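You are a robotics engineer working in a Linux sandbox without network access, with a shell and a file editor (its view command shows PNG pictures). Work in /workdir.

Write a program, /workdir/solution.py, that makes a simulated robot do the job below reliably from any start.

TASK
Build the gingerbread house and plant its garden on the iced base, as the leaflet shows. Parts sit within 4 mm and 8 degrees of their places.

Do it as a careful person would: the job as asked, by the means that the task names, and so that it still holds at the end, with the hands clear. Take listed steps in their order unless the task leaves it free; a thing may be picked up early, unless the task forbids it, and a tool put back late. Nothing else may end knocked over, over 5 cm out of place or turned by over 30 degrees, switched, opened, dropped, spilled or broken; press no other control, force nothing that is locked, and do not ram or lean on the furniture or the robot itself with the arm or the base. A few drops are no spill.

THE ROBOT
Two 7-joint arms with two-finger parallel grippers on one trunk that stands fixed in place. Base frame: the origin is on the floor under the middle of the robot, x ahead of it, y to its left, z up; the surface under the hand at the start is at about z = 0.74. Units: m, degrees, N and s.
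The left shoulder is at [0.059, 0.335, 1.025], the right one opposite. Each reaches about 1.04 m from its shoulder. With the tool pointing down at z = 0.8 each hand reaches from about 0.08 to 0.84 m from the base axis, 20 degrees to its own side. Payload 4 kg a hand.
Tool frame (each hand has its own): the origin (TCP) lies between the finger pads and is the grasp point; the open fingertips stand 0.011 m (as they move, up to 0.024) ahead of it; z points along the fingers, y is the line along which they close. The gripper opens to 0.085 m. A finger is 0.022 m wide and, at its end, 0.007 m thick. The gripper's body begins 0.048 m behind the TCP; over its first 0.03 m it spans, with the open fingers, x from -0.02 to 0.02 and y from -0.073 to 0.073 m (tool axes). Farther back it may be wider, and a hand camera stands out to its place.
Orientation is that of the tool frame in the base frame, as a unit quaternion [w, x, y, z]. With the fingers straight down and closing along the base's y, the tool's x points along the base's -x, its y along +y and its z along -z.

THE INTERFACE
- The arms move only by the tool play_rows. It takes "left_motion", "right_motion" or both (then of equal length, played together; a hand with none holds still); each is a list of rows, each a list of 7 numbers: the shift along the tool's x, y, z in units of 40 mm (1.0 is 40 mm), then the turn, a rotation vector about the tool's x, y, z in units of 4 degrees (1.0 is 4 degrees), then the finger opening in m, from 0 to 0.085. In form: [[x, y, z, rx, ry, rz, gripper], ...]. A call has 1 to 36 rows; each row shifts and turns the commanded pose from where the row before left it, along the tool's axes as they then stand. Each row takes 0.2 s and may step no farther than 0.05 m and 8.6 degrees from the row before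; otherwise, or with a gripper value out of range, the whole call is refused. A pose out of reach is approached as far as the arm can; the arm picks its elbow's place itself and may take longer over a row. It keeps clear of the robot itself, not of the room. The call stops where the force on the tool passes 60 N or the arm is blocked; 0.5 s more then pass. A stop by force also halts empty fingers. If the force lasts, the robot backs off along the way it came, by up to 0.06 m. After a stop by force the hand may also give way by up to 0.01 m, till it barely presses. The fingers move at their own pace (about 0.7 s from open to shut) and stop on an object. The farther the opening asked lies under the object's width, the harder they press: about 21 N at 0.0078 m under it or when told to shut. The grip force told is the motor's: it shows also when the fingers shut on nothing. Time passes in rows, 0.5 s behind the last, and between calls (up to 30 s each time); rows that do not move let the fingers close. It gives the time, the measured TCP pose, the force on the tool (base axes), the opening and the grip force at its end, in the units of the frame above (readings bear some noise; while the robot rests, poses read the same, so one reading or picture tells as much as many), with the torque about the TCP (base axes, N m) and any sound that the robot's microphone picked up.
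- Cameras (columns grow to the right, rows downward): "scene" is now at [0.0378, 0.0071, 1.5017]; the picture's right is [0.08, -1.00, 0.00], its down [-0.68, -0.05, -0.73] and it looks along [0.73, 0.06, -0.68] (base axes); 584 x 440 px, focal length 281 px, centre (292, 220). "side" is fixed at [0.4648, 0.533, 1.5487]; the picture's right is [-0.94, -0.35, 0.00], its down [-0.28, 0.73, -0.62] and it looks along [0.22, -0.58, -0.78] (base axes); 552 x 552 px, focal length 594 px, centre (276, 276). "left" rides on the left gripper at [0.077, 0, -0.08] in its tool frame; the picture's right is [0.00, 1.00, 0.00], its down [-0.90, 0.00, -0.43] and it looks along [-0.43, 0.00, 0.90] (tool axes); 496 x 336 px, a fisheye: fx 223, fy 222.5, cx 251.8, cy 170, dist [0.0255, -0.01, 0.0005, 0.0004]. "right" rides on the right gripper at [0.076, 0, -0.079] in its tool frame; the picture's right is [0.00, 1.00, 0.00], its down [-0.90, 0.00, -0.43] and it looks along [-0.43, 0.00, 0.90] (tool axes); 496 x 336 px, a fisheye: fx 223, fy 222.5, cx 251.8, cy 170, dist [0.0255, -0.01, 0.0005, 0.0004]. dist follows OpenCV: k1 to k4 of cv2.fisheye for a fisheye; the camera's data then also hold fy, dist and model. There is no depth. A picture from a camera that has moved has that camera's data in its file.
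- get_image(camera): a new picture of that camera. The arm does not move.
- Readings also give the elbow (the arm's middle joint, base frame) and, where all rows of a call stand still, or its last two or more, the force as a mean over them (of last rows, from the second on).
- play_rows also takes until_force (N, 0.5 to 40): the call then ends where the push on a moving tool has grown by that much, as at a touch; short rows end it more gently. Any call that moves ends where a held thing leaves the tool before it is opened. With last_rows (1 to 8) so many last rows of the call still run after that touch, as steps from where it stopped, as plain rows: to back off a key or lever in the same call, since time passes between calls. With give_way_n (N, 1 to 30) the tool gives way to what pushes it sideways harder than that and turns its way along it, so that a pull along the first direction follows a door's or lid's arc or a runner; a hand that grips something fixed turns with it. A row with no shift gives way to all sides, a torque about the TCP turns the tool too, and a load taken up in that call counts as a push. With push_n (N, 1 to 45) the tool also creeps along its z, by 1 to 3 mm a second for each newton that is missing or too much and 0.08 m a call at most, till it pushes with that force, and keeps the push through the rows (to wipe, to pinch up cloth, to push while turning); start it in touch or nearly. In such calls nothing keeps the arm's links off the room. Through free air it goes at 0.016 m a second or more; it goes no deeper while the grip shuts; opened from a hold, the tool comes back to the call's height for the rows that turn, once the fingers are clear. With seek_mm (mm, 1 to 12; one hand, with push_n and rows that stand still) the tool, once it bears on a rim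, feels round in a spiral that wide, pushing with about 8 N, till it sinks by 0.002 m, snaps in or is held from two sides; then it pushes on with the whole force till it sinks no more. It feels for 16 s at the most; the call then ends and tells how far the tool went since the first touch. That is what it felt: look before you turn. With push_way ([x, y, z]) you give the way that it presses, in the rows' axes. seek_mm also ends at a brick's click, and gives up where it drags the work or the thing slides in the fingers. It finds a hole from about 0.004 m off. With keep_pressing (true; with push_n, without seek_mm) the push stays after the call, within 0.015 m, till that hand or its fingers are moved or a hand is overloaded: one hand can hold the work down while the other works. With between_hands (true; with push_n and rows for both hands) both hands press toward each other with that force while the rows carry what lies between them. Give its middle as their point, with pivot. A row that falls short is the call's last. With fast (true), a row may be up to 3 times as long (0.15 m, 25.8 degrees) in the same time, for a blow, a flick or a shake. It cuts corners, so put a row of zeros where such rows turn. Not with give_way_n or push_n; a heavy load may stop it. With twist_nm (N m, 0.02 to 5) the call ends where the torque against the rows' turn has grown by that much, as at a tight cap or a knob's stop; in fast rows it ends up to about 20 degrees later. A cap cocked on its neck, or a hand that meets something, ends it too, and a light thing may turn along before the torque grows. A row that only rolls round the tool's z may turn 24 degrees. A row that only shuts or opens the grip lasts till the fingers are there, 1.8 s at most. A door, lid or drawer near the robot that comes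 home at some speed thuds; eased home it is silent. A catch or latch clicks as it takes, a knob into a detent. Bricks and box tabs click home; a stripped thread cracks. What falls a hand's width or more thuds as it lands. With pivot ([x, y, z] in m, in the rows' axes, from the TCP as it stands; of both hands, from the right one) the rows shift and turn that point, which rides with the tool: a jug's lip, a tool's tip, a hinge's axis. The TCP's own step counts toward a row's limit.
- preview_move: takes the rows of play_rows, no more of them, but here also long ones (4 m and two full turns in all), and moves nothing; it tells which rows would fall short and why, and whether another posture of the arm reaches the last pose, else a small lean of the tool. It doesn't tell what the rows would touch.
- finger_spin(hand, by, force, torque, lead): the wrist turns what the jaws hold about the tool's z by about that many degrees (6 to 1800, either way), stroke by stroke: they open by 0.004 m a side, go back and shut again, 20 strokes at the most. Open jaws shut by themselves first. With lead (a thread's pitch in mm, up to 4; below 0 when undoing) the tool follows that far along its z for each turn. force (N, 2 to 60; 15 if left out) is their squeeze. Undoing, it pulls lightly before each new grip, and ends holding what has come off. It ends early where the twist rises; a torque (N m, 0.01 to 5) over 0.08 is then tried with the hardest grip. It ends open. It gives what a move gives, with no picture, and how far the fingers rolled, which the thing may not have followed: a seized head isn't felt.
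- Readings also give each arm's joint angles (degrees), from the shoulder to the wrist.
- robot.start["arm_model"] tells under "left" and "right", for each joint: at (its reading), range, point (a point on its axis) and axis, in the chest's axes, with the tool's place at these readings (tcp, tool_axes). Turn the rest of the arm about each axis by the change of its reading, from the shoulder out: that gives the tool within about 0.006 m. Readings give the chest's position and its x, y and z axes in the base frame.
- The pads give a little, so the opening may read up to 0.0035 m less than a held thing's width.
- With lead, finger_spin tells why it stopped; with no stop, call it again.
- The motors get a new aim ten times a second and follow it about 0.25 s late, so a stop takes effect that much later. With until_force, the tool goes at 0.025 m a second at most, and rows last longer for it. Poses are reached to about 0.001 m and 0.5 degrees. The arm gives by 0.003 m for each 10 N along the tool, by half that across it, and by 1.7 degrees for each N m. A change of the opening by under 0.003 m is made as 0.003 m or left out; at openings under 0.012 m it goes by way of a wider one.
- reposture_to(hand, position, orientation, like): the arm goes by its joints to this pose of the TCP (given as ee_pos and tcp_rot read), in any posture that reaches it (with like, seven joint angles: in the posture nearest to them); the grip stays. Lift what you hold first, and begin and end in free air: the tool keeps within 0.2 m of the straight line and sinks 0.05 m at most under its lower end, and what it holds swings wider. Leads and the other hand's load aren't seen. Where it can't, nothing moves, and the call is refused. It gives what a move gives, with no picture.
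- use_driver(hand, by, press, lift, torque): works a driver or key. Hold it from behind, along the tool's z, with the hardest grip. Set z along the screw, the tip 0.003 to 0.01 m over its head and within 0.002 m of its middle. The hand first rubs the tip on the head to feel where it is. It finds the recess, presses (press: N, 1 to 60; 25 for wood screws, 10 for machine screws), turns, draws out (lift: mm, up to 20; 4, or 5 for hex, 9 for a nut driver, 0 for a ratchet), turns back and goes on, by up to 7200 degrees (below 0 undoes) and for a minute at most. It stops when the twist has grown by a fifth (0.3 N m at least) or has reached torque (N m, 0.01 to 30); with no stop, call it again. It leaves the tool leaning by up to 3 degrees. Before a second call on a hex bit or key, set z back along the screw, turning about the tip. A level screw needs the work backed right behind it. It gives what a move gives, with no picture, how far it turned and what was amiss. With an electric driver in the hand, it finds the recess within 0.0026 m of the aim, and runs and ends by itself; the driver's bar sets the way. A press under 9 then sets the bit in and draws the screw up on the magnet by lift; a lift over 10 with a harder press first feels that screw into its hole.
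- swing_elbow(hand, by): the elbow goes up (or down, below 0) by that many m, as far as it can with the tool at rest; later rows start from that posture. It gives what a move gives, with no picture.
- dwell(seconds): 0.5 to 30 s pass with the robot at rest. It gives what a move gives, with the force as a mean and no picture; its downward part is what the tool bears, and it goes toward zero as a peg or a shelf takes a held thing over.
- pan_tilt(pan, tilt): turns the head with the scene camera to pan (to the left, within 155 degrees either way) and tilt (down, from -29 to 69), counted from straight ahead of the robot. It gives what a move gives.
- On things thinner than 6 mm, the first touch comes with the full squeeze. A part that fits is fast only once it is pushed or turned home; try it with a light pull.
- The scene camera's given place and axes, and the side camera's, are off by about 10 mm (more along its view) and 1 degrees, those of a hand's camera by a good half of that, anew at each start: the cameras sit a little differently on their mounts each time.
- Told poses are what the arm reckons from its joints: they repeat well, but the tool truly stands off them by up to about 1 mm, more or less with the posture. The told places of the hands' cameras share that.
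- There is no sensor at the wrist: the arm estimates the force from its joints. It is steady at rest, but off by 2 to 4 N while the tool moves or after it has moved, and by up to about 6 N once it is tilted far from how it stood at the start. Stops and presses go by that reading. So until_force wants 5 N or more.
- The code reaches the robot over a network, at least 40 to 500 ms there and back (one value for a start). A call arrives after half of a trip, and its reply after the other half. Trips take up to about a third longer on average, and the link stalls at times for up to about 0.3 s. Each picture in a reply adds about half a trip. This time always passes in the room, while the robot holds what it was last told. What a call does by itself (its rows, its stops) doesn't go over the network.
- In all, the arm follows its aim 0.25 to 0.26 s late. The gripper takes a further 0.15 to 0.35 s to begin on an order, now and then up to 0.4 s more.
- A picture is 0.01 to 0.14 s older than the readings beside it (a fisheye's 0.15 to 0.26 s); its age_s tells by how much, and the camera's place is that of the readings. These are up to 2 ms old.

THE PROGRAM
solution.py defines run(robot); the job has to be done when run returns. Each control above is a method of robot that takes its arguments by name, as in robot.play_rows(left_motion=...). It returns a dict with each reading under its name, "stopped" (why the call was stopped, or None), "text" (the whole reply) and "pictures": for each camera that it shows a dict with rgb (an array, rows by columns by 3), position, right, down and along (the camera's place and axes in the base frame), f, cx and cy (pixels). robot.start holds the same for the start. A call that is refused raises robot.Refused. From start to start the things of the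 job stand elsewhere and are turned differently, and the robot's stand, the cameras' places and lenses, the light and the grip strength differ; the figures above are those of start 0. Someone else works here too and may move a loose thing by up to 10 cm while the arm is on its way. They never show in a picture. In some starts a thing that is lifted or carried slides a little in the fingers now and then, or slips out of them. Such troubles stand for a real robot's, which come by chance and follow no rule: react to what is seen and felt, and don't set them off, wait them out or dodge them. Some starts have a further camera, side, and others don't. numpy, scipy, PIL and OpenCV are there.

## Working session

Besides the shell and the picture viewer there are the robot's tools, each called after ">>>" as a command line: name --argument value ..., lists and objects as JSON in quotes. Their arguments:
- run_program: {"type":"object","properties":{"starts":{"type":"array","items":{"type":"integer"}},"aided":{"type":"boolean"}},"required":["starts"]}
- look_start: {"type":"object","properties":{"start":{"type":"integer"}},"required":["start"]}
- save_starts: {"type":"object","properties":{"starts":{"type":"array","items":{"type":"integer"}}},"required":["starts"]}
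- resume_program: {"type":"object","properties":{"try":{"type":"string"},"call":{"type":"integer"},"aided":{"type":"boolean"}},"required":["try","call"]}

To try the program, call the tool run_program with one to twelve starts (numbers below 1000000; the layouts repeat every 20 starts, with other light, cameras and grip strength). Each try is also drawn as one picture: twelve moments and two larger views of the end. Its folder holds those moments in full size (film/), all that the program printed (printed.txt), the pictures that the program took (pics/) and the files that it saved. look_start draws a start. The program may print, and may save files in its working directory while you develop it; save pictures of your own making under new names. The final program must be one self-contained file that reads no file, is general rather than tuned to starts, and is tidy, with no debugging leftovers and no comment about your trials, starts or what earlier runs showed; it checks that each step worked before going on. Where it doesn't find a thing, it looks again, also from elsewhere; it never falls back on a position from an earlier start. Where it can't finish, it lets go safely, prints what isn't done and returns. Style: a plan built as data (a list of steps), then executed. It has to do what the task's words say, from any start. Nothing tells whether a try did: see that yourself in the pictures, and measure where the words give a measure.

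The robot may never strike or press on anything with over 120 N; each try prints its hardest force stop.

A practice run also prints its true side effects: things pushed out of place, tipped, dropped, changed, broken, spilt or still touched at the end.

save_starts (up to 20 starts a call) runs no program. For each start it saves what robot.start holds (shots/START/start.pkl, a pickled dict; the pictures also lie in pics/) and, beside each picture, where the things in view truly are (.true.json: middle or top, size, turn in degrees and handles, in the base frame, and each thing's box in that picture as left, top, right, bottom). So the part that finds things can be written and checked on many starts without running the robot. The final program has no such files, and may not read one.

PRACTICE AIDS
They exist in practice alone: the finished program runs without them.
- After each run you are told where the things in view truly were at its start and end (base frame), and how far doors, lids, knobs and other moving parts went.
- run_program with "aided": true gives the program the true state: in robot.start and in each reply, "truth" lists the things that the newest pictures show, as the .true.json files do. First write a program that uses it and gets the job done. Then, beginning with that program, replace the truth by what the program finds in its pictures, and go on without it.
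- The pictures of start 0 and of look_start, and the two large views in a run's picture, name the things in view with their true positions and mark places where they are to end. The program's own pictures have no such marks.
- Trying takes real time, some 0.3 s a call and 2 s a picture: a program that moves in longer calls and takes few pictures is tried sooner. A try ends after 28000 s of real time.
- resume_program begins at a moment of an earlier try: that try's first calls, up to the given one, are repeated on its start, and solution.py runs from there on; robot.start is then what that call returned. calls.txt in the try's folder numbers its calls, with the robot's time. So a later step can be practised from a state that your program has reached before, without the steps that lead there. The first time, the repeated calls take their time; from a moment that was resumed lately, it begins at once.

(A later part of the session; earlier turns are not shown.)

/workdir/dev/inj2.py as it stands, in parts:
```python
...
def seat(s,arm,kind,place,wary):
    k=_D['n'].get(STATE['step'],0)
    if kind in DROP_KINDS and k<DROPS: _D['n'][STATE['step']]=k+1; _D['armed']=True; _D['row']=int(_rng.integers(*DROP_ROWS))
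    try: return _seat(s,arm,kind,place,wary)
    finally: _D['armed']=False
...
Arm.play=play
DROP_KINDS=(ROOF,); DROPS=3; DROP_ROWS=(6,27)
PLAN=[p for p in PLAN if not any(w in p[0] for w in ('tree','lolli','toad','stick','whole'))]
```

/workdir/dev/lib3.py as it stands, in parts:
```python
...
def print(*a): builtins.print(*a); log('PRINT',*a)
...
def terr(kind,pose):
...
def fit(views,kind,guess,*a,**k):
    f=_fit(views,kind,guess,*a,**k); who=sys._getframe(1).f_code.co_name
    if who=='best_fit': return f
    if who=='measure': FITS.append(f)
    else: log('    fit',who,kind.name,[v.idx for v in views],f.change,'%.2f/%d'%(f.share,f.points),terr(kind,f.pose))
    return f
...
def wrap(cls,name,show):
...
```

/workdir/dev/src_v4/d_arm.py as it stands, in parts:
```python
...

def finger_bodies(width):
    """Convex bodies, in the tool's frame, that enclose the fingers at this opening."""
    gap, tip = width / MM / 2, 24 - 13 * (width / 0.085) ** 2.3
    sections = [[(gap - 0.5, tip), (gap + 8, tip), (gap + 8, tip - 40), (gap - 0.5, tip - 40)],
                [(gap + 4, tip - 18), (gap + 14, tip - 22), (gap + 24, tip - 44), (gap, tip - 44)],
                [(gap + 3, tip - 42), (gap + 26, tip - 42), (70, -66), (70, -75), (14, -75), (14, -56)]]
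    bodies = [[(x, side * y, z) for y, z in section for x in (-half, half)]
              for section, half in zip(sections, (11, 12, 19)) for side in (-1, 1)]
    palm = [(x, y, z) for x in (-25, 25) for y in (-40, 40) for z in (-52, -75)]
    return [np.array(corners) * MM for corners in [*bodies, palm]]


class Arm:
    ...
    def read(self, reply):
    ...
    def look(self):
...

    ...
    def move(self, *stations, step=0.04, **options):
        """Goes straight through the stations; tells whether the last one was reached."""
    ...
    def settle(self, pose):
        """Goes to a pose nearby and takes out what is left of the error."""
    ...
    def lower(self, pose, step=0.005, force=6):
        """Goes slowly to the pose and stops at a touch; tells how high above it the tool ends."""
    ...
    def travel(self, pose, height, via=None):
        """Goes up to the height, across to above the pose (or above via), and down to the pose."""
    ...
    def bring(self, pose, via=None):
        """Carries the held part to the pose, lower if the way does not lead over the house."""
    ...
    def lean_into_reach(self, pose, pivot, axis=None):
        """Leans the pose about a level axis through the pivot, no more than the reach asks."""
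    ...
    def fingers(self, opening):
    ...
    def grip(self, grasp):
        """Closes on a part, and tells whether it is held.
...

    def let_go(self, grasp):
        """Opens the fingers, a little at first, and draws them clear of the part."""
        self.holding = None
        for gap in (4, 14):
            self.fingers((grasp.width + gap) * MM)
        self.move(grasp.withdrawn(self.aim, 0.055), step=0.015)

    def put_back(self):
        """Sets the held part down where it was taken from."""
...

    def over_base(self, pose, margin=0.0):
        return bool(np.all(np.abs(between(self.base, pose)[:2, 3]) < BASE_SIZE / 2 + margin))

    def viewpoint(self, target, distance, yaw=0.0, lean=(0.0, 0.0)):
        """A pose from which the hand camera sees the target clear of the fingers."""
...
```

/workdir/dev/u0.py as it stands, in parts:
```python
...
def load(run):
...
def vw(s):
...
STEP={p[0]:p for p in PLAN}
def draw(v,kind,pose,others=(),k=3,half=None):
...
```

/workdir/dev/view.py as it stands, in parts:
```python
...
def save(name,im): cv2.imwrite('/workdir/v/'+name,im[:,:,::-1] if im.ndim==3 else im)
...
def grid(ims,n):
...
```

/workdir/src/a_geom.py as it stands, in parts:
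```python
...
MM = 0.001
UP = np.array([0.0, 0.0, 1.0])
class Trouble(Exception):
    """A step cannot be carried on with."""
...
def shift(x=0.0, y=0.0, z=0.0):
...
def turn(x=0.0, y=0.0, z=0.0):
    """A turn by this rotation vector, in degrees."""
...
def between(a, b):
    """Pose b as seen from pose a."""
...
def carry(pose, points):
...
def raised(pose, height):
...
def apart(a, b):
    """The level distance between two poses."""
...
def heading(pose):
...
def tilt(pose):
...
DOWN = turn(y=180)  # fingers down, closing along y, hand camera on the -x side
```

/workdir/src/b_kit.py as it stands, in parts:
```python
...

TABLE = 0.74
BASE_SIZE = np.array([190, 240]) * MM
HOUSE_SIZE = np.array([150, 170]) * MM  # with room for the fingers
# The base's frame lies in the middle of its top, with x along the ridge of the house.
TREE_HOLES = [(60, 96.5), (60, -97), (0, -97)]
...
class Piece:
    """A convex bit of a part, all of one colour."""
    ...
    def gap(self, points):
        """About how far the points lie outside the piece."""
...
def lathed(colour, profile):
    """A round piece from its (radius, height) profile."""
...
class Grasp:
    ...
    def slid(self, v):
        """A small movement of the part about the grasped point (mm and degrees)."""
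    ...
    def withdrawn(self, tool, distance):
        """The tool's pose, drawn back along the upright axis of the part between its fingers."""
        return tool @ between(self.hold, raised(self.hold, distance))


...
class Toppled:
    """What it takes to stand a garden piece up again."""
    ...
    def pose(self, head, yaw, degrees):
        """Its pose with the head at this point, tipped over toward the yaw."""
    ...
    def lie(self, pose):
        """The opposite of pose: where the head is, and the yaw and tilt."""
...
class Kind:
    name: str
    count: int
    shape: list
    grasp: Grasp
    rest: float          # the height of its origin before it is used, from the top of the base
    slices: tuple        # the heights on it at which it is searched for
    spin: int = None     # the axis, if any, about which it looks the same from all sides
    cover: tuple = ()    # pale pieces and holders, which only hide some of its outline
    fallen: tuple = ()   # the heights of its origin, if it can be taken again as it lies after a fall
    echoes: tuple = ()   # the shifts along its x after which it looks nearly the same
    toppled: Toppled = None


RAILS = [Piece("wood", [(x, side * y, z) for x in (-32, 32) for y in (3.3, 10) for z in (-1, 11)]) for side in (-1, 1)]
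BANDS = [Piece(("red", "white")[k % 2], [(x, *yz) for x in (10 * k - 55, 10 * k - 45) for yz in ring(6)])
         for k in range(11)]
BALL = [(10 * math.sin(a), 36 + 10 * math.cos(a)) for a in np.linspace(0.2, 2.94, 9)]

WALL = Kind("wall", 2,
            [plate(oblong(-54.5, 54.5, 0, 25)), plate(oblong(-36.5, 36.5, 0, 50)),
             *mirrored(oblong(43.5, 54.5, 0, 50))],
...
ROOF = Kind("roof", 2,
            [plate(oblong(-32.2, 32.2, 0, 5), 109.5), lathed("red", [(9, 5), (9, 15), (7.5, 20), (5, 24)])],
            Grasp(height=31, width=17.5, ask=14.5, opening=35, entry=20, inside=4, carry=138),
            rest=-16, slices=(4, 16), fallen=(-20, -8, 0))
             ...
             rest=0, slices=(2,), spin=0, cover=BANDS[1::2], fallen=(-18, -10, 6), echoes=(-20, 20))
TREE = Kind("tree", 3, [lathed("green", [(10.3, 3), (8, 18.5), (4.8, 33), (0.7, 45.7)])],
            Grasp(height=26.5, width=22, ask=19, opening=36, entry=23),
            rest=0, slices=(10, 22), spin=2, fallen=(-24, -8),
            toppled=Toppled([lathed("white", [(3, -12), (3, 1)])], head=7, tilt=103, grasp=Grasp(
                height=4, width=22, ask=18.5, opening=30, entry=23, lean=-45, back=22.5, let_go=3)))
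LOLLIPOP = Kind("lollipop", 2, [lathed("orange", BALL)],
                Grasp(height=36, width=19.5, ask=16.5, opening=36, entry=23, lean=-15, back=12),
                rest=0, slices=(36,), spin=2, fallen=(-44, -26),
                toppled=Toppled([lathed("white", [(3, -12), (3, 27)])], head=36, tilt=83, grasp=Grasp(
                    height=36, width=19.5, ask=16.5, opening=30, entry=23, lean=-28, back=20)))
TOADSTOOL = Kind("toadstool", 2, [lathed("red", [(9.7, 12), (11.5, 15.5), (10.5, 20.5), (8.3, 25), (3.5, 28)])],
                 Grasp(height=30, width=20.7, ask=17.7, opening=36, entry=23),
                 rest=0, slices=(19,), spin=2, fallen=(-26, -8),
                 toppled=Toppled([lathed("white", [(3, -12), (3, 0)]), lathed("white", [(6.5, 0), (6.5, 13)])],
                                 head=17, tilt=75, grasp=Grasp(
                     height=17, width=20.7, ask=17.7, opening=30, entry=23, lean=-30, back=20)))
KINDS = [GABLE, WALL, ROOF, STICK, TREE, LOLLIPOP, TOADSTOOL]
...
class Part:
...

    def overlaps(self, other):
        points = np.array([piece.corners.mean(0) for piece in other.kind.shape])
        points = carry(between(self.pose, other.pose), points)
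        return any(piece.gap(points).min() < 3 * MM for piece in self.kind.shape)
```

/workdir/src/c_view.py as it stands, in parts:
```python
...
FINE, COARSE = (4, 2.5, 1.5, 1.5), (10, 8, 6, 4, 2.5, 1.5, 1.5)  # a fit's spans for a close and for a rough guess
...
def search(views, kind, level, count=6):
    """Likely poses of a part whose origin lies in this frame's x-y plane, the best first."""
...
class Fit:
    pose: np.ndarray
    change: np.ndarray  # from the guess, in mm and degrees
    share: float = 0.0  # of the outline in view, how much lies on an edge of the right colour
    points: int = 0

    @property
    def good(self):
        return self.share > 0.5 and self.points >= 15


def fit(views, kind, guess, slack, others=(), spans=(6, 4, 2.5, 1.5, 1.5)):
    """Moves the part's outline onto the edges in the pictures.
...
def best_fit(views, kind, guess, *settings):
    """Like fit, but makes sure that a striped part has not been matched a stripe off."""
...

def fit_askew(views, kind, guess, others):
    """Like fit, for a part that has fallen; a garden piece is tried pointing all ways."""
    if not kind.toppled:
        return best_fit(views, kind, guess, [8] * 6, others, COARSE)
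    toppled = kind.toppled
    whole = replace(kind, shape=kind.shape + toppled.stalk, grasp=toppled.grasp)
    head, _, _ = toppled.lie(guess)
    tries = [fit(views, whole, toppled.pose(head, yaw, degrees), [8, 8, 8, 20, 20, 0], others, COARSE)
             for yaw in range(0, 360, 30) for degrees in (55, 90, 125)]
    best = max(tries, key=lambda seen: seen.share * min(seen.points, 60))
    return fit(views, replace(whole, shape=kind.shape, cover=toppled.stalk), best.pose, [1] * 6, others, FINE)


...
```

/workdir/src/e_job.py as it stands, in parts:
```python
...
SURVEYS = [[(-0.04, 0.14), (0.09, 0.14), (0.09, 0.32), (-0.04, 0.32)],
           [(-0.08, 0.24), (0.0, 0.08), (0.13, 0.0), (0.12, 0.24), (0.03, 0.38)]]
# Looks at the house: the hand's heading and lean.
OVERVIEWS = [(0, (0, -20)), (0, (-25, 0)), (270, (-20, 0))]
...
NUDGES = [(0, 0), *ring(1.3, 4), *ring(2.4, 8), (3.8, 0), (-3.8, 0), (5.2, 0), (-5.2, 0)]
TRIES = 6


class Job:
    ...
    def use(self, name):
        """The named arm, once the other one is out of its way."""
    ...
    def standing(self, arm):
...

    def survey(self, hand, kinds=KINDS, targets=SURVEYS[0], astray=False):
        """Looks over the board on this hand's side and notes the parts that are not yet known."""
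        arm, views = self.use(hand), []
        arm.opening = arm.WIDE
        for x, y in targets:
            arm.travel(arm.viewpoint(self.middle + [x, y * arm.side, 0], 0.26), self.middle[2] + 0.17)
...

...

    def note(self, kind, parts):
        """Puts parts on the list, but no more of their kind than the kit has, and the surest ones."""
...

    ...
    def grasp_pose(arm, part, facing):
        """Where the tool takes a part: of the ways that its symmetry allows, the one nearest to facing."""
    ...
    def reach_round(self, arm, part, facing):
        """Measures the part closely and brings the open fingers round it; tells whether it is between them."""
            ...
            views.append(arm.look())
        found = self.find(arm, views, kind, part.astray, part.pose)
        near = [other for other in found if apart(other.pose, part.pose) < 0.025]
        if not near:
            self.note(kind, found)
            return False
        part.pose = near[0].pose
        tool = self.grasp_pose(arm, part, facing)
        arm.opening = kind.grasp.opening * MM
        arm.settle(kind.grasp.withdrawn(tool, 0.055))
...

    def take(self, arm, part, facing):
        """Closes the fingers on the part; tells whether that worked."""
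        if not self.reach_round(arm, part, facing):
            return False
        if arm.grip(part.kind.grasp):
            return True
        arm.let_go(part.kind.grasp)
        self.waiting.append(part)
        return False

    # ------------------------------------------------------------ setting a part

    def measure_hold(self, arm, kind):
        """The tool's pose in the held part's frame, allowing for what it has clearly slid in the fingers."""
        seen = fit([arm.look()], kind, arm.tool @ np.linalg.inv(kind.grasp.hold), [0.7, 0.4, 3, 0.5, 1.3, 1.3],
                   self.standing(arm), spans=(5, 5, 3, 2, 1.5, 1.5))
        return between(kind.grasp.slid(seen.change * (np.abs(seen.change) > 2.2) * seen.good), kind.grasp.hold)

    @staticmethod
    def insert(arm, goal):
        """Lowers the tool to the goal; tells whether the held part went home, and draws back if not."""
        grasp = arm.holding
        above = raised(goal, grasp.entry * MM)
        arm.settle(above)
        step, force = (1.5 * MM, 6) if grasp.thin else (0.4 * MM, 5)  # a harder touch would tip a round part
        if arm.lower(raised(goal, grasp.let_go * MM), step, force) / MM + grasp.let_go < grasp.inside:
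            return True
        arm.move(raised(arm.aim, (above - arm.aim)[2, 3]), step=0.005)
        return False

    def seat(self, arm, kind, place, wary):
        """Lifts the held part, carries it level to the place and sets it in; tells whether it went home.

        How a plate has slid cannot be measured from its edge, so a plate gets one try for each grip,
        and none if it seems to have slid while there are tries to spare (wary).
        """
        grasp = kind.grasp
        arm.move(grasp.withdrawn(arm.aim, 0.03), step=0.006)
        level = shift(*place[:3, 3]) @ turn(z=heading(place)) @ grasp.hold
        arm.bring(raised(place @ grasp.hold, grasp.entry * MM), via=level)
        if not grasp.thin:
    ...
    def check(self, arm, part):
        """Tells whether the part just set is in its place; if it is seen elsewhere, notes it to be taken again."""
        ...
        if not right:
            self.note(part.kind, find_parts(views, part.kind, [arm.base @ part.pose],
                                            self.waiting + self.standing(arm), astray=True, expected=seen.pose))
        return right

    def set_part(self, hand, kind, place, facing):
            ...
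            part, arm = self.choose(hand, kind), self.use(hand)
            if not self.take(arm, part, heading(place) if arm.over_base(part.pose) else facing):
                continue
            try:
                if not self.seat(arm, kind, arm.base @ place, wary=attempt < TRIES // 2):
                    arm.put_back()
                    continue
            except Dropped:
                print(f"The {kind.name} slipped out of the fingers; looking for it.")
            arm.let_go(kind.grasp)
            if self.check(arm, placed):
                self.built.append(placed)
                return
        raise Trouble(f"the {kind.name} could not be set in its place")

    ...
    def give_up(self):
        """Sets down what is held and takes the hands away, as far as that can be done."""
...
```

```bash
cd /workdir && python - <<'E'
def sub(f,a,b):
    s=open(f).read(); assert s.count(a)==1,(f,a); open(f,'w').write(s.replace(a,b))
def cut(f,a,b,new):
    s=open(f).read(); i=s.index(a); j=s.index(b,i) if b else len(s); open(f,'w').write(s[:i]+new+s[j:])
cut('src/b_kit.py','TREE = Kind(','KINDS =','''TREE = Kind("tree", 3, [lathed("green", [(10.3, 3), (8, 18.5), (4.8, 33), (0.7, 45.7)])],
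            Grasp(height=26.5, width=22, ask=19, opening=36, entry=23),
            rest=0, slices=(10, 22), spin=2,
            toppled=Toppled([PIN], head=7, tilt=103, grasp=Grasp(
                height=4, width=22, ask=18.5, opening=30, entry=23, lean=-45, back=22.5, let_go=3)))
LOLLIPOP = Kind("lollipop", 2, [lathed("orange", BALL)],
                Grasp(height=36, width=19.5, ask=16.5, opening=36, entry=23, lean=-15, back=12),
                rest=0, slices=(36,), spin=2,
                toppled=Toppled([PIN, lathed("white", [(3, 0), (3, 27)])], head=36, tilt=83, grasp=Grasp(
                    height=32, width=19.5, ask=16.5, opening=30, entry=23, lean=-30, back=22)))
TOADSTOOL = Kind("toadstool", 2, [lathed("red", [(9.7, 12), (11.5, 15.5), (10.5, 20.5), (8.3, 25), (3.5, 28)])],
                 Grasp(height=30, width=20.7, ask=17.7, opening=36, entry=23),
                 rest=0, slices=(19,), spin=2,
                 toppled=Toppled([PIN, lathed("white", [(6.5, 0), (6.5, 13)])], head=17, tilt=75, grasp=Grasp(
                     height=13, width=20.7, ask=17.7, opening=30, entry=23, lean=-30, back=21)))
''')
sub('src/b_kit.py','''
WALL = Kind(''','''PIN = lathed("white", [(3, -12), (3, 0)])

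WALL = Kind(''')
sub('src/b_kit.py','''        """The tool's pose, drawn back along the upright axis of the part between its fingers."""
        return tool @ between(self.hold, raised(self.hold, distance))''','''        """The tool's pose, drawn back along the upright axis of the part between its fingers, unless that lies."""
        axis = (tool @ np.linalg.inv(self.hold))[:3, 2]
        return shift(*distance * (axis if axis[2] > 0.5 else UP)) @ tool''')
sub('src/b_kit.py','''    def overlaps(self, other):''','''    @property
    def lying(self):
        return self.kind.toppled is not None and tilt(self.pose) > 12

    def overlaps(self, other):''')
cut('src/c_view.py','def fit_askew(',None,'''def fit_level(views, kind, guess, others):
    return best_fit(views, kind, guess, [6, 6, 0.7, 0.3, 0.3, 8], others)


def fit_askew(views, kind, guess, others):
    """For a roof or the stick after a fall, when it may lie level or not."""
    level, askew = fit_level(views, kind, guess, others), best_fit(views, kind, guess, [8] * 6, others, COARSE)
    seen = askew if askew.share > max(0.6, level.share + 0.1) else level
    return seen if seen.points >= 60 else replace(seen, share=0)


def fit_toppled(views, kind, guess, others):
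    """For a garden piece after a fall. It is tried pointing all ways, and so has to match all the better."""
    head, _, _ = kind.toppled.lie(guess)
    tries = [fit(views, kind.whole, kind.toppled.pose(head, yaw, degrees), [8, 8, 8, 20, 20, 0], others, COARSE)
             for yaw in range(0, 360, 30) for degrees in (55, 90, 125)]
    best = max(tries, key=lambda seen: seen.share * min(seen.points, 60))
    seen = fit(views, replace(kind, cover=kind.toppled.stalk), best.pose, [1] * 6, others, FINE)
    return replace(seen, share=(seen.share - 0.1) * (seen.points >= 35))


def distinct(parts):
    """The parts, the surest first, without those that stand where a surer one does."""
    kept = []
    for part in sorted(parts, key=lambda part: -part.share):
        if not any(surer.overlaps(part) for surer in kept):
            kept.append(part)
    return kept


def find_parts(views, kind, levels, others, method, expected=None):
    """The parts of this kind that the pictures show on these levels: the expected one, and any new ones."""
    def new(part):
        return not any(other.overlaps(part) for other in others)

    def measure(guess):
        nearest = sorted(views, key=lambda view: apart(view.pose, guess))[:4]
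        seen = method(nearest, kind, guess, [other for other in others if apart(other.pose, guess) < 0.12])
        return [Part(kind, seen.pose, seen.share, astray=method is not fit_level)] if seen.good else []

    guesses = [guess for level in levels for guess in search(views, kind, level) if new(Part(kind, guess))]
    parts = [part for guess in guesses for part in measure(guess) if new(part)]
    return distinct(parts if expected is None else parts + measure(expected))
''')
sub('src/b_kit.py','''    toppled: Toppled = None
''','''    toppled: Toppled = None

    @property
    def whole(self):
        """A garden piece as it shows and is taken when it lies on its side."""
        return replace(self, shape=self.shape + self.toppled.stalk, grasp=self.toppled.grasp)
''')
cut('src/e_job.py','    def survey(','    def note(','''    def look_down(self, arm, targets):
        arm.opening, views = arm.WIDE, []
        for target in targets:
            arm.travel(arm.viewpoint(target, 0.26), self.middle[2] + 0.15)
            views.append(arm.look())
        return views

    def survey(self, hand, kinds=KINDS, targets=SURVEYS[0], astray=False):
        """Looks over the board on this hand's side and notes the parts that are not yet known."""
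        arm = self.use(hand)
        views = self.look_down(arm, [self.middle + [x, y * arm.side, 0] for x, y in targets])
        for kind in kinds:
            self.note(kind, self.find(arm, views, kind, astray))

    def find(self, arm, views, kind, astray, expected=None):
        def on(heights, method, expected=None):
            levels = [raised(arm.base, height * MM) for height in heights]
            return find_parts(views, kind, levels, self.waiting + self.standing(arm), method, expected)

        if astray and kind.fallen:
            return on([kind.rest, *kind.fallen], fit_askew, expected)
        parts = on([kind.rest], fit_level, expected)
        if astray and kind.toppled:
            parts += on(np.array([BOARD, 0]) + HEAD_RADIUS - np.mean(kind.slices), fit_toppled)
        return distinct(parts)

    def find_again(self, arm, views, part):
        """Measures the part anew; tells whether it is still there, and if not, notes what is."""
        found = self.find(arm, views, part.kind, part.astray, None if part.lying else part.pose)
        near = [other for other in found if np.linalg.norm(other.middle - part.middle) < 0.025]
        if near:
            part.pose = near[0].pose
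        else:
            self.note(part.kind, found)
        return bool(near)

''')
sub('src/e_job.py','''        found = self.find(arm, views, kind, part.astray, part.pose)
        near = [other for other in found if apart(other.pose, part.pose) < 0.025]
        if not near:
            self.note(kind, found)
            return False
        part.pose = near[0].pose
''','''        if not self.find_again(arm, views, part):
            return False
''')
sub('src/b_kit.py','''    @property
    def lying(self):''','''    @property
    def middle(self):
        return carry(self.pose, np.concatenate([piece.corners for piece in self.kind.shape]).mean(0))

    @property
    def lying(self):''')
sub('src/b_kit.py','''TABLE = 0.74
''','''TABLE = 0.74
BOARD = -16       # the top of the work board, from the top of the base
HEAD_RADIUS = 10  # of a garden piece at its thickest
''')
sub('src/e_job.py','''            self.note(part.kind, find_parts(views, part.kind, [arm.base @ part.pose],
                                            self.waiting + self.standing(arm), astray=True, expected=seen.pose))''','''            others, method = self.waiting + self.standing(arm), fit_askew if part.kind.fallen else fit_level
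            self.note(part.kind, find_parts(views, part.kind, [arm.base @ part.pose], others, method, seen.pose))''')
cut('src/e_job.py','    def take(','    # ------------------------------------------------------------ setting','''    def take(self, arm, part, facing):
        """Closes the fingers on the part; tells whether that worked."""
        grasp = part.kind.toppled.grasp if part.lying else part.kind.grasp
        if not (self.reach_round_lying(arm, part) if part.lying else self.reach_round(arm, part, facing)):
            return False
        if arm.grip(grasp):
            return True
        arm.let_go(grasp)
        self.waiting.append(part)
        return False

    # ------------------------------------------------------------ a garden piece that has fallen

    def reach_round_lying(self, arm, part):
        """Brings the slanted fingers round the piece and tells so, if it lies ready for that; else lays it ready."""
        toppled = part.kind.toppled
        views = self.look_down(arm, [part.middle + [x, y * arm.side, -0.02] for x, y in ROUND_ABOUT])
        if not self.find_again(arm, views, part):
            return False
        bench = carry(arm.base, np.array([BENCH[0], BENCH[1] * arm.side, BOARD + HEAD_RADIUS]) * MM)
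        head, yaw, degrees = toppled.lie(part.pose)
        if np.linalg.norm(head - bench) > 0.022 or abs(yaw - 90 * arm.side) > 18 or abs(degrees - toppled.tilt) > 18:
            self.lay_out(arm, part, bench)
        else:
            part.pose = toppled.pose([*head[:2], bench[2]], yaw, toppled.tilt)
            if self.go_down_round(arm, part.kind.whole, part, views, lambda: part.pose @ toppled.grasp.hold):
                return True
        self.waiting.append(part)
        return False

    def lay_out(self, arm, part, bench):
        """Takes the piece by its head from above and lays it on the bench, with its pin toward the house."""
        toppled, others = part.kind.toppled, self.waiting + self.standing(arm)
        grasp = replace(toppled.grasp, height=0, lean=0, back=18)
        head, yaw, degrees = toppled.lie(part.pose)
        outward = np.cross(UP, head - self.middle) / np.linalg.norm(head - self.middle)
        tools = [arm.lean_into_reach(shift(*head) @ turn(*lean * outward) @ turn(z=yaw + half) @ grasp.hold, head)
                 for lean in (0, 16) for half in (0, 180)]
        arm.opening = grasp.opening * MM
        tool = max(tools, key=lambda tool: min(arm.clearance(tool, others), 0.01))
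        if arm.clearance(tool, others) < MM:
            raise Trouble(f"the {part.kind.name} lies too near to the other parts to be taken")
        arm.travel(grasp.withdrawn(tool, 0.03), arm.base[2, 3] + 0.15)
        if arm.lower(tool, step=0.002) > 3 * MM:  # a finger stands on an edge: roll the piece away from it
            aside = 0.014 * tool[:3, 1] * np.sign(tool[:3, 1] @ (bench - head))
            arm.move(raised(arm.aim, 0.002), raised(shift(*aside) @ arm.aim, 0.002), step=0.002, until_force=6)
        elif arm.grip(grasp):
            arm.move(grasp.withdrawn(arm.aim, 0.03), step=0.006)
            hold = between(toppled.pose(head, yaw, degrees), tool)
            part.pose = toppled.pose(bench, 90 * arm.side, np.clip(toppled.tilt, degrees - 25, degrees + 25))
            arm.bring(raised(part.pose @ hold, 0.03))
            arm.lower(raised(part.pose @ hold, 0.002), step=0.002)
        arm.let_go(grasp, gaps=[7])

''')
cut('src/e_job.py','''        tool = self.grasp_pose(arm, part, facing)
        arm.opening = kind.grasp.opening''','    def take(','''        if not part.lying and self.go_down_round(arm, kind, part, views, lambda: self.grasp_pose(arm, part, facing)):
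            return True
        self.waiting.append(part)
        return False

    def go_down_round(self, arm, kind, part, views, tool):
        """Lowers the open fingers round the part, or draws them back if it is not there; tells which."""
        arm.opening = kind.grasp.opening * MM
        arm.settle(kind.grasp.withdrawn(tool(), 0.055))
        if arm.lower(tool()) < 2.5 * MM:
            views.append(arm.look())
            slack = [0.5, 3, 3, 3, 0.3, 0] if part.lying else [3, 3, 0.5, 0.3, 0.3, 3]
            there = fit(views[-1:], kind, part.pose, slack, self.standing(arm), FINE)
            if there.good and apart(there.pose, part.pose) < 3 * MM:
                part.pose = fit(views, kind, part.pose, slack, self.standing(arm), FINE).pose
                arm.settle(tool())
                return True
        arm.move(kind.grasp.withdrawn(arm.aim, 0.055), step=0.015)
        return False

''')
sub('src/e_job.py','''        seen = fit([arm.look()], kind, arm.tool @ np.linalg.inv(kind.grasp.hold), [0.7, 0.4, 3, 0.5, 1.3, 1.3],
                   self.standing(arm), spans=(5, 5, 3, 2, 1.5, 1.5))
        return between(kind.grasp.slid(seen.change * (np.abs(seen.change) > 2.2) * seen.good), kind.grasp.hold)''','''        seen = fit([arm.look()], kind, arm.tool @ np.linalg.inv(kind.grasp.hold), [0.7, 0.4, 3, 0.5, 1.3, 1.3],
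                   self.standing(arm), spans=(5, 5, 3, 2, 1.5, 1.5))
        return between(kind.grasp.slid(seen.change * (np.abs(seen.change) > 2.2) * seen.good), kind.grasp.hold)''')
cut('src/e_job.py','''            if not self.take(arm, part, heading''','''            if self.check(''','''            try:
                if not self.take(arm, part, heading(place) if arm.over_base(part.pose) else facing):
                    continue
                grasp = arm.holding
                if not self.seat(arm, replace(kind, grasp=grasp), arm.base @ place, wary=attempt < 3):
                    arm.put_back()
                    continue
            except Dropped:
                grasp = kind.grasp
                print(f"The {kind.name} slipped out of the fingers; looking for it.")
            arm.let_go(grasp)
''')
sub('src/e_job.py','TRIES = 6\n','''BENCH = (15, 215)  # a free spot on the board, where a roof has lain (mm)
TRIES = 9
''')
sub('src/e_job.py','''# Looks at the house''','''ROUND_ABOUT = [(-0.05, 0), (0.01, 0.06), (0.05, 0)]  # looks at a fallen piece, from above it
# Looks at the house''')
sub('src/d_arm.py','''    def let_go(self, grasp):''','''    def let_go(self, grasp, gaps=(4, 14)):''')
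sub('src/d_arm.py','''for gap in (4, 14):''','''for gap in gaps:''')
sub('src/d_arm.py','''    def over_base(''','''    def clearance(self, tool, parts):
        """How near the hand would come to these parts on its way straight down to the pose."""
        edges = np.concatenate([carry(part.pose, np.linspace(piece.corners, np.roll(piece.corners, k, 0), 12))
                                for part in parts for piece in part.kind.shape for k in (1, 2)], 1)
        bodies = [carry(tool, body) for body in [*finger_bodies(self.opening), CAMERA_BODY]]
        return min(Piece("black", np.r_[body, body + UP] / MM).gap(edges).min() for body in bodies)

    def over_base(''')
sub('src/d_arm.py','''

def finger_bodies''','''CAMERA_BODY = np.array(list(itertools.product((25, 100), (-25, 25), (-65, -110)))) * MM  # in the tool's frame


def finger_bodies''')
E
python - <<'E'
s=open('/workdir/dev/inj2.py').read()
s=s[:s.index('DROP_KINDS=(ROOF')].replace("kind in DROP_KINDS","kind.name in DROP_KINDS").replace("DROP_ROWS","((6,18) if kind.name=='lollipop' else (5,11))")+'''DROP_KINDS=('tree','lollipop','toadstool'); DROPS=1
def lenient(a):
    def f(job,*d):
        try: a(job,*d)
        except Trouble as e: print('FAILED',STATE['step'],e); job.give_up()
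    return f
PLAN=[(p[0],lenient(p[1]),*p[2:]) for p in PLAN]
wrap(Arm,'clearance',lambda s,r,*a:'%.0f'%(r*1000))
def tinfo(p):
    return '%s %s'%(p.middle*1000, ('yaw %.0f tilt %.0f'%p.kind.toppled.lie(p.pose)[1:]) if p.kind.toppled else '')+terr(p.kind,p.pose)
wrap(Job,'find_again',lambda s,r,arm,v,p:'%s %s'%(r,tinfo(p)))
'''
open('/workdir/dev/inj5.py','w').write(s)
E
sed -i "s/if who=='best_fit': return f/if who in ('best_fit','<listcomp>','fit_toppled'): return f/; s/if who=='measure': FITS/if who in ('fit_level','fit_askew'): FITS/" dev/lib3.py; python --version; python -m pyflakes --version; dev/mk.sh dev dev/inj5.py
```

```text
Python 3.13.15
1344 solution.py
python3.13: No module named pyflakes
```

>>> run_program --starts '[905]' --aided true

```text
start 905: the program ran to its end; ended at 2455 s after 1467 calls; force stops 0; side effects: none; picture: runs/047_start905/film.png
truly, at the start (base frame, m): gingerbread wall middle [0.723, 0.235, 0.773], turned -90.0 degrees; gingerbread gable middle [0.793, 0.235, 0.792], turned -90.0 degrees; gingerbread roof middle [0.648, 0.235, 0.759], turned 0.0 degrees; gingerbread wall middle [0.723, -0.255, 0.773], turned -90.0 degrees; gingerbread gable middle [0.793, -0.255, 0.792], turned -90.0 degrees; gingerbread roof middle [0.648, -0.255, 0.759], turned 0.0 degrees; peppermint stick middle [0.799, -0.01, 0.764], turned 0.0 degrees; sugar tree middle [0.568, 0.155, 0.78], turned -90.0 degrees; sugar tree middle [0.568, 0.251, 0.78], turned -90.0 degrees; sugar tree middle [0.568, -0.25, 0.78], turned -90.0 degrees; orange lollipop middle [0.568, 0.203, 0.78], turned -90.0 degrees; orange lollipop middle [0.568, -0.31, 0.78], turned -90.0 degrees; red toadstool middle [0.568, 0.299, 0.771],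 turned -90.0 degrees; red toadstool middle [0.568, -0.19, 0.771], turned -90.0 degrees; iced base middle [0.653, -0.01, 0.759], turned -90.0 degrees; green work board middle [0.683, -0.01, 0.752], turned -90.0 degrees
truly, at the end (base frame, m): gingerbread wall middle [0.653, 0.03, 0.789], turned 180.0 degrees; gingerbread gable middle [0.613, -0.009, 0.808], turned -90.0 degrees; gingerbread roof middle [0.653, 0.026, 0.842], turned 90.0 degrees; gingerbread wall middle [0.653, -0.05, 0.789], turned 0.0 degrees; gingerbread gable middle [0.693, -0.009, 0.808], turned -90.0 degrees; gingerbread roof middle [0.653, -0.044, 0.842], turned -90.0 degrees; peppermint stick middle [0.653, -0.009, 0.858], turned -90.0 degrees; sugar tree middle [0.713, 0.088, 0.78], turned -90.0 degrees; sugar tree middle [0.653, -0.107, 0.78], turned 30.0 degrees; sugar tree middle [0.713, -0.107, 0.78], turned -88.0 degrees; orange lollipop middle [0.575, 0.02, 0.78], turned 27.0 degrees; orange lollipop middle [0.575, -0.04, 0.78], turned -120.0 degrees; red toadstool middle [0.632, 0.087, 0.771], turned 48.0 degrees; red toadstool middle [0.584, -0.1, 0.771], turned 61.0 degrees
The tree slipped out of the fingers; looking for it.
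The tree slipped out of the fingers; looking for it.
The tree slipped out of the fingers; looking for it.
The lollipop slipped out of the fingers; looking for it.
The lollipop slipped out of the fingers; looking for it.
The toadstool slipped out of the fingers; looking for it.
The toadstool slipped out of the fingers; looking for it.
The house is built and the garden planted.
```

```bash
cd /workdir && cp dev/sol_v4.py solution.py; cat > dev/lg.sh <<'E'
#!/bin/bash
# compact log of the garden steps
sed -n "/== ${2:-first tree}/,/== ${3:-check the whole}/p" /workdir/runs/$1/log.txt | grep -v -E '    parts|fit measure_placed|  stop ' | sed -E 's/\[[0-9, ]+\] //; s/#[0-9]+ //; s/ +/ /g; s/\[ /[/g' | awk '/clearance/{c=c" "$2;next}{if(c){print " clear"c;c=""};print}' | cut -c1-140
E
chmod +x dev/lg.sh; dev/lg.sh 047_start905
```

```text
== first tree t=0
 find_again True [567.8 250.8 789.4] yaw 35 tilt 0err[-0.2 -0.2 0.3] tilt0
 lower [0.2 -0.1 0.4] False sq 0.0
 fit go_down_round tree [-0.1 0.7 -0.1 -0.0 -0.0 -0.0] 0.97/67 err[-0.3 0.5 0.3] tilt0
 fit go_down_round tree [-0.1 0.2 -0.3 -0.1 -0.0 0.0] 0.90/145 err[-0.3 -0.1 0.1] tilt0
 grip True w 22.1 sq 8.0
 INJECT drop near [36.0 124.0 121.0]
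PRINT The tree slipped out of the fingers; looking for it.
 find_again True [567.5 154.4 789.6] yaw -6 tilt 0err[-0.5 -0.6 0.6] tilt0
 lower [-0.4 -0.2 0.2] False sq 0.1
 fit go_down_round tree [0.2 1.0 0.0 -0.1 0.0 -0.0] 0.91/68 err[-0.3 0.3 0.6] tilt0
 fit go_down_round tree [0.1 0.2 -0.3 -0.1 0.1 -0.0] 0.91/145 err[-0.4 -0.5 0.3] tilt0
 grip True w 22.1 sq 10.5
 fit measure_hold tree [-0.4 -0.3 -1.9 -0.1 0.6 0.0] 0.96/50 err[0.3 -0.3 -1.4] tilt0
 lower [-0.1 0.4 1.1] False sq 10.4
== second tree t=0
 find_again True [568.8 -250.3 789.4] yaw -119 tilt 0err[0.8 -0.3 0.3] tilt0
 lower [-0.1 -0.2 0.4] False sq 0.1
 fit go_down_round tree [-0.2 -1.3 -0.1 0.0 0.1 -0.0] 0.84/70 err[0.6 -1.6 0.3] tilt0
 fit go_down_round tree [-0.0 -0.2 -0.3 0.1 -0.0 -0.0] 0.82/152 err[0.7 -0.5 0.1] tilt0
 grip True w 22.1 sq 10.3
 INJECT drop near [-62.0 -217.0 121.0]
PRINT The tree slipped out of the fingers; looking for it.
 find_again True [568.1 -249.9 789.2] yaw -125 tilt 0err[0.1 -1.1 0.2] tilt0
 lower [-0.8 0.5 0.4] False sq 0.0
 fit go_down_round tree [-1.2 -0.0 -0.0 -0.1 0.0 0.0] 0.94/70 err[-1.1 -1.2 0.1] tilt0
 fit go_down_round tree [-0.2 -0.1 -0.3 -0.1 -0.1 0.0] 0.87/149 err[-0.1 -1.2 -0.2] tilt0
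 grip True w 22.1 sq 10.5
 fit measure_hold tree [-0.1 0.3 0.2 -0.3 0.7 0.0] 0.92/51 err[-0.3 -0.6 -1.0] tilt0
 lower [0.2 -0.3 0.6] False sq 10.5
== third tree t=0
 find_again True [676.8 126.9 753.9] yaw -45 tilt 105err[0.6 1.4 -0.1] tilt102
 clear 16 9 5 26 16
 lower [0.5 0.1 -0.6] False sq 0.1
 grip True w 22.1 sq 10.6
 lower [0.5 0.7 -0.3] False sq 11.0
 find_again True [671.7 -241.8 755.0] yaw -90 tilt 100err[0.8 0.4 -1.0] tilt103
 lower [-0.3 0.0 -0.3] False sq 0.0
 fit go_down_round tree [-0.4 0.4 -0.3 1.0 -0.1 -0.0] 0.50/102 err[0.7 0.8 -1.3] tilt103
 find_again True [671.4 -242.3 756.1] yaw -89 tilt 102err[-0.7 0.5 -0.8] tilt103
 lower [-0.3 1.1 0.5] False sq 0.1
 fit go_down_round tree [-0.4 0.7 -0.7 0.4 -0.1 -0.0] 0.59/101 err[0.6 1.0 -1.1] tilt103
 fit go_down_round tree [-0.9 0.3 -0.6 0.5 -0.2 -0.0] 0.64/257 err[0.1 0.5 -1.0] tilt103
 grip True w 21.6 sq 10.7
 INJECT drop near [18.0 -231.0 38.0]
PRINT The tree slipped out of the fingers; looking for it.
 find_again True [669.4 -239.7 755.3] yaw -91 tilt 101err[0.4 0.5 -1.2] tilt103
 lower [0.0 -0.4 -0.1] False sq 0.0
 fit go_down_round tree [-0.3 0.2 -0.8 1.2 -0.1 -0.0] 0.48/101 err[0.8 0.6 -1.8] tilt103
 find_again True [669.4 -239.7 755.2] yaw -91 tilt 102err[0.4 0.4 -1.2] tilt103
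 lower [-0.7 0.6 -0.0] False sq 0.1
 fit go_down_round tree [-0.3 -0.0 -1.0 1.6 -0.1 -0.0] 0.50/101 err[0.8 0.2 -2.0] tilt103
 find_again True [669.3 -239.8 756.0] yaw -91 tilt 100err[-0.4 0.5 -1.2] tilt103
 lower [-1.1 -0.2 -0.0] False sq 0.0
 fit go_down_round tree [-0.4 0.2 -0.6 -1.6 -0.1 -0.0] 0.51/101 err[0.7 1.1 -1.6] tilt103
 fit go_down_round tree [-0.8 0.2 -0.6 -0.0 -0.2 -0.0] 0.62/258 err[0.3 0.7 -1.5] tilt103
 grip True w 22.1 sq 13.4
 fit measure_hold tree [-0.2 -0.5 -0.2 0.4 -0.8 0.0] 0.67/61 err[1.0 -1.2 -2.5] tilt1
 lower [0.5 0.4 2.4] False sq 13.0
== right lollipop t=0
 find_again True [568.3 -310.5 800.1] yaw -108 tilt 0err[0.3 -0.5 0.1] tilt0
 lower [-0.3 0.3 0.7] False sq 0.1
 fit go_down_round lollipop [0.2 0.8 -0.1 -0.0 -0.0 -0.0] 0.89/46 err[0.6 0.3 0.0] tilt0
 fit go_down_round lollipop [0.1 -0.3 -0.5 -0.0 0.0 0.0] 0.90/110 err[0.5 -0.8 -0.4] tilt0
 grip True w 19.5 sq 8.0
 INJECT drop near [-84.0 -216.0 121.0]
PRINT The lollipop slipped out of the fingers; looking for it.
 find_again True [641.6 -240.6 756.9] yaw 46 tilt 87err[0.3 0.2 -0.2] tilt83
 clear 35 35 46 46 35
 lower [-1.0 0.2 -1.2] False sq 0.1
 grip True w 19.5 sq 10.4
 lower [-1.0 -0.1 -2.5] False sq 10.6
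 find_again True [666.2 -226.4 757.3] yaw -89 tilt 85err[0.3 0.1 -0.6] tilt83
 lower [-0.8 0.1 0.6] False sq 0.0
 fit go_down_round lollipop [0.2 0.6 0.6 0.1 0.0 0.0] 0.71/90 err[0.5 0.6 0.1] tilt83
 fit go_down_round lollipop [0.7 0.5 0.1 0.0 0.0 0.0] 0.75/243 err[0.9 0.5 -0.4] tilt83
 grip True w 19.1 sq 16.0
 fit measure_hold lollipop [-0.1 -0.2 -4.0 0.0 -0.0 -0.0] 0.24/25 err[0.5 -0.4 -3.9] tilt1
 lower [-1.5 0.4 1.9] False sq 10.0
== left lollipop t=0
 find_again True [567.4 202.9 799.8] yaw -98 tilt 0err[-0.6 -0.1 -0.2] tilt0
 lower [-0.4 -0.7 0.1] False sq 0.1
 fit go_down_round lollipop [0.0 -0.4 -0.1 -0.0 -0.0 -0.0] 0.95/44 err[-0.6 -0.6 -0.3] tilt0
 fit go_down_round lollipop [0.0 0.1 -0.3 -0.0 0.0 -0.0] 1.00/106 err[-0.5 -0.0 -0.5] tilt0
 grip True w 19.5 sq 8.4
 INJECT drop near [-83.0 99.0 122.0]
PRINT The lollipop slipped out of the fingers; looking for it.
 find_again True [615.0 146.8 755.5] yaw 20 tilt 89err[0.8 -0.6 -1.1] tilt83
 clear 24 24 49 49 24
 lower [0.7 -0.2 -0.7] False sq 0.1
 grip True w 19.1 sq 10.3
 lower [0.1 -0.3 -1.1] False sq 10.2
 find_again True [667.7 204.0 755.4] yaw 89 tilt 87err[1.7 0.3 -2.1] tilt83
 lower [-0.4 -0.1 0.5] False sq 0.5
 fit go_down_round lollipop [0.2 0.3 0.6 -0.8 0.0 -0.0] 0.74/89 err[0.5 0.8 -1.3] tilt83
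 fit go_down_round lollipop [0.3 0.3 0.5 -0.8 0.0 -0.0] 0.71/240 err[0.6 0.8 -1.4] tilt83
 grip True w 19.1 sq 9.5
 fit measure_hold lollipop [0.1 0.1 0.6 -0.0 0.0 -0.0] 0.41/22 err[0.3 -0.1 0.7] tilt1
 lower [-1.5 -0.1 2.2] False sq 9.7
== left toadstool t=0
 find_again True [567.8 298.7 783.7] yaw 80 tilt 0err[-0.2 -0.3 -0.5] tilt0
 lower [-0.3 -0.0 0.5] False sq 0.0
 fit go_down_round toadstool [-0.0 0.2 0.0 -0.0 -0.0 -0.0] 0.86/49 err[-0.2 -0.1 -0.4] tilt0
 fit go_down_round toadstool [-0.0 -0.1 -0.3 -0.0 0.0 -0.0] 0.90/116 err[-0.2 -0.4 -0.8] tilt0
 grip True w 20.8 sq 11.7
 INJECT drop near [-42.0 167.0 121.0]
PRINT The toadstool slipped out of the fingers; looking for it.
 find_again True [624.5 148.5 758.8] yaw 116 tilt 81err[0.1 0.3 -1.3] tilt74
 clear 10 48 36 62 10
 lower [-0.3 -0.1 0.2] False sq 0.1
 grip True w 20.8 sq 10.4
 lower [-0.2 -0.5 -0.2] False sq 10.5
 find_again True [667.6 208.2 758.4] yaw 89 tilt 87err[-0.7 0.8 -2.0] tilt74
 lower [-0.2 0.2 0.8] False sq 0.1
 fit go_down_round toadstool [0.1 -0.0 0.6 -2.4 0.0 -0.0] 0.58/79 err[1.3 0.4 -1.5] tilt74
 fit go_down_round toadstool [-0.0 -0.1 0.5 -2.5 0.1 -0.0] 0.66/202 err[1.2 0.3 -1.5] tilt74
 grip True w 21.2 sq 11.2
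 fit measure_hold toadstool [0.1 -0.1 -0.2 -0.0 0.5 0.0] 0.58/26 err[1.1 -0.2 0.1] tilt4
 lower [-0.1 1.3 2.7] False sq 11.0
== right toadstool t=0
 find_again True [568.2 -190.2 783.9] yaw -39 tilt 0err[0.2 -0.2 -0.3] tilt0
 lower [-0.1 -0.7 -0.5] False sq 0.1
 fit go_down_round toadstool [0.2 -0.0 -0.0 0.0 0.0 -0.0] 0.82/51 err[0.5 -0.3 -0.3] tilt0
 fit go_down_round toadstool [0.2 0.1 -0.2 0.0 0.0 -0.0] 0.87/120 err[0.4 -0.1 -0.6] tilt0
 grip True w 20.8 sq 11.7
 INJECT drop near [-70.0 -90.0 121.0]
PRINT The toadstool slipped out of the fingers; looking for it.
 find_again True [588.3 -162.8 758.7] yaw -104 tilt 97err[-0.3 0.6 -0.1] tilt93
 clear 11 37 42 45 11
 lower [0.1 0.3 0.7] False sq 0.1
 grip True w 20.8 sq 10.2
 lower [-0.4 0.4 0.9] False sq 10.4
 find_again True [668.1 -227.6 758.6] yaw -87 tilt 88err[-1.1 0.6 -0.5] tilt74
 lower [-0.6 0.0 1.2] False sq 0.3
 fit go_down_round toadstool [0.1 0.7 0.9 2.4 0.0 -0.0] 0.49/79 err[1.5 1.4 0.3] tilt74
 find_again True [668.4 -227.7 757.7] yaw -87 tilt 87err[-0.0 0.7 -0.4] tilt74
 lower [0.4 -0.7 1.3] False sq 0.6
 fit go_down_round toadstool [0.1 0.3 0.7 2.0 0.0 -0.0] 0.49/79 err[1.5 1.1 0.2] tilt74
 find_again True [667.9 -227.7 758.9] yaw -87 tilt 88err[-1.3 0.7 -0.4] tilt74
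 lower [0.4 -0.3 1.3] False sq 0.5
 fit go_down_round toadstool [0.1 1.0 0.8 2.2 0.0 -0.0] 0.54/79 err[1.5 1.4 0.3] tilt74
 fit go_down_round toadstool [0.3 0.7 0.6 2.0 0.1 -0.0] 0.63/204 err[1.7 1.1 0.0] tilt74
 grip True w 21.2 sq 10.4
 fit measure_hold toadstool [0.2 0.1 0.3 0.0 0.3 -0.0] 0.78/27 err[0.2 -2.5 0.8] tilt5
 lower [0.4 0.1 14.3] False sq 9.7
 fit measure_hold toadstool [0.2 -0.0 0.3 0.1 0.3 -0.0] 0.77/26 err[0.0 -2.5 0.3] tilt5
 lower [-0.6 -0.9 14.1] False sq 9.9
 fit measure_hold toadstool [0.2 0.0 0.3 0.0 0.2 0.0] 0.73/26 err[-0.1 -1.9 0.8] tilt5
 lower [-0.1 -0.4 14.1] False sq 9.9
 fit measure_hold toadstool [0.2 -0.1 0.6 0.1 0.3 -0.0] 0.74/27 err[-0.3 -1.7 0.9] tilt4
 lower [0.7 -0.3 12.6] False sq 9.4
 fit measure_hold toadstool [0.2 0.1 -0.0 0.0 0.2 -0.0] 0.74/27 err[0.3 -2.0 0.1] tilt3
 lower [0.3 -0.8 3.1] False sq 9.3
== check the whole t=0
```

```bash
cd /workdir && cat > dev/y2.py <<'E'
exec(open('/workdir/dev/u0.py').read())
S=load('047_start905'); ims=[]
for i,s in enumerate(S):
    if s.get('who') in('go_down_round','measure_hold') and tilt(s['tool']@DOWN)>27:
        K=STEP[s['step']][3]
        if not K.toppled: continue
        W=K.whole; v=vw(s); p=s['tool']@np.linalg.inv(W.grasp.hold)
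        f=fit([v],W,p,[0.5,3,3,3,.3,0],(),FINE); print(i,s['who'],K.name,f.change,round(f.share,2))
        ims.append(draw(v,W,f.pose,k=3,half=(110,220)))
save('a.png',grid(ims[3:],7))
E
python dev/y2.py | tail -14; grep -h TRUE runs/046_start903/log.txt | cut -c1-120 | sort -u -k4,4
```

```text
158 go_down_round lollipop [ 0.3  1.6  0.9  0.4 -0.0  0.0] 0.71
159 measure_hold lollipop [-0.1 -0.2 -4.2 -0.5  0.0 -0.0] 0.34
180 go_down_round lollipop [ 0.2 -0.0  1.0 -0.8 -0.0 -0.0] 0.72
181 measure_hold lollipop [-0.0 -0.3  1.3 -0.1  0.0  0.0] 0.44
202 go_down_round toadstool [ 0.1 -0.2  0.4 -2.5  0.0 -0.0] 0.57
203 measure_hold toadstool [ 0.1 -0.8 -0.2 -0.7  0.0 -0.0] 0.32
224 go_down_round toadstool [ 0.1  1.2  1.0  2.3  0.0 -0.0] 0.53
228 go_down_round toadstool [ 0.1 -0.1 -0.0  2.1  0.0 -0.0] 0.49
232 go_down_round toadstool [ 0.2  0.5  0.7  2.1  0.0 -0.0] 0.52
233 measure_hold toadstool [ 0.1  0.4  0.4  2.8  0.0 -0.0] 0.43
234 measure_hold toadstool [ 0.1  0.3  0.4  2.9  0.0 -0.0] 0.37
235 measure_hold toadstool [0.1 0.3 0.4 1.9 0.0 0.0] 0.4
236 measure_hold toadstool [0.1 0.1 0.6 2.3 0.0 0.0] 0.4
237 measure_hold toadstool [ 0.1  0.3  0.0  1.0  0.0 -0.0] 0.37
TRUE {'name': 'orange lollipop', 'centre': [0.687, 0.212, 0.756], 'size': [0.02, 0.02, 0.059], 'yaw': -123.0, 'tilt': 83
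TRUE {'name': 'red toadstool', 'centre': [0.619, 0.119, 0.766], 'size': [0.022, 0.022, 0.04], 'yaw': 112.0, 'tilt': 129,
TRUE {'name': 'sugar tree', 'centre': [0.568, 0.154, 0.78], 'size': [0.022, 0.022, 0.059], 'yaw': -95.0, 'tilt': 0, 'foo
```

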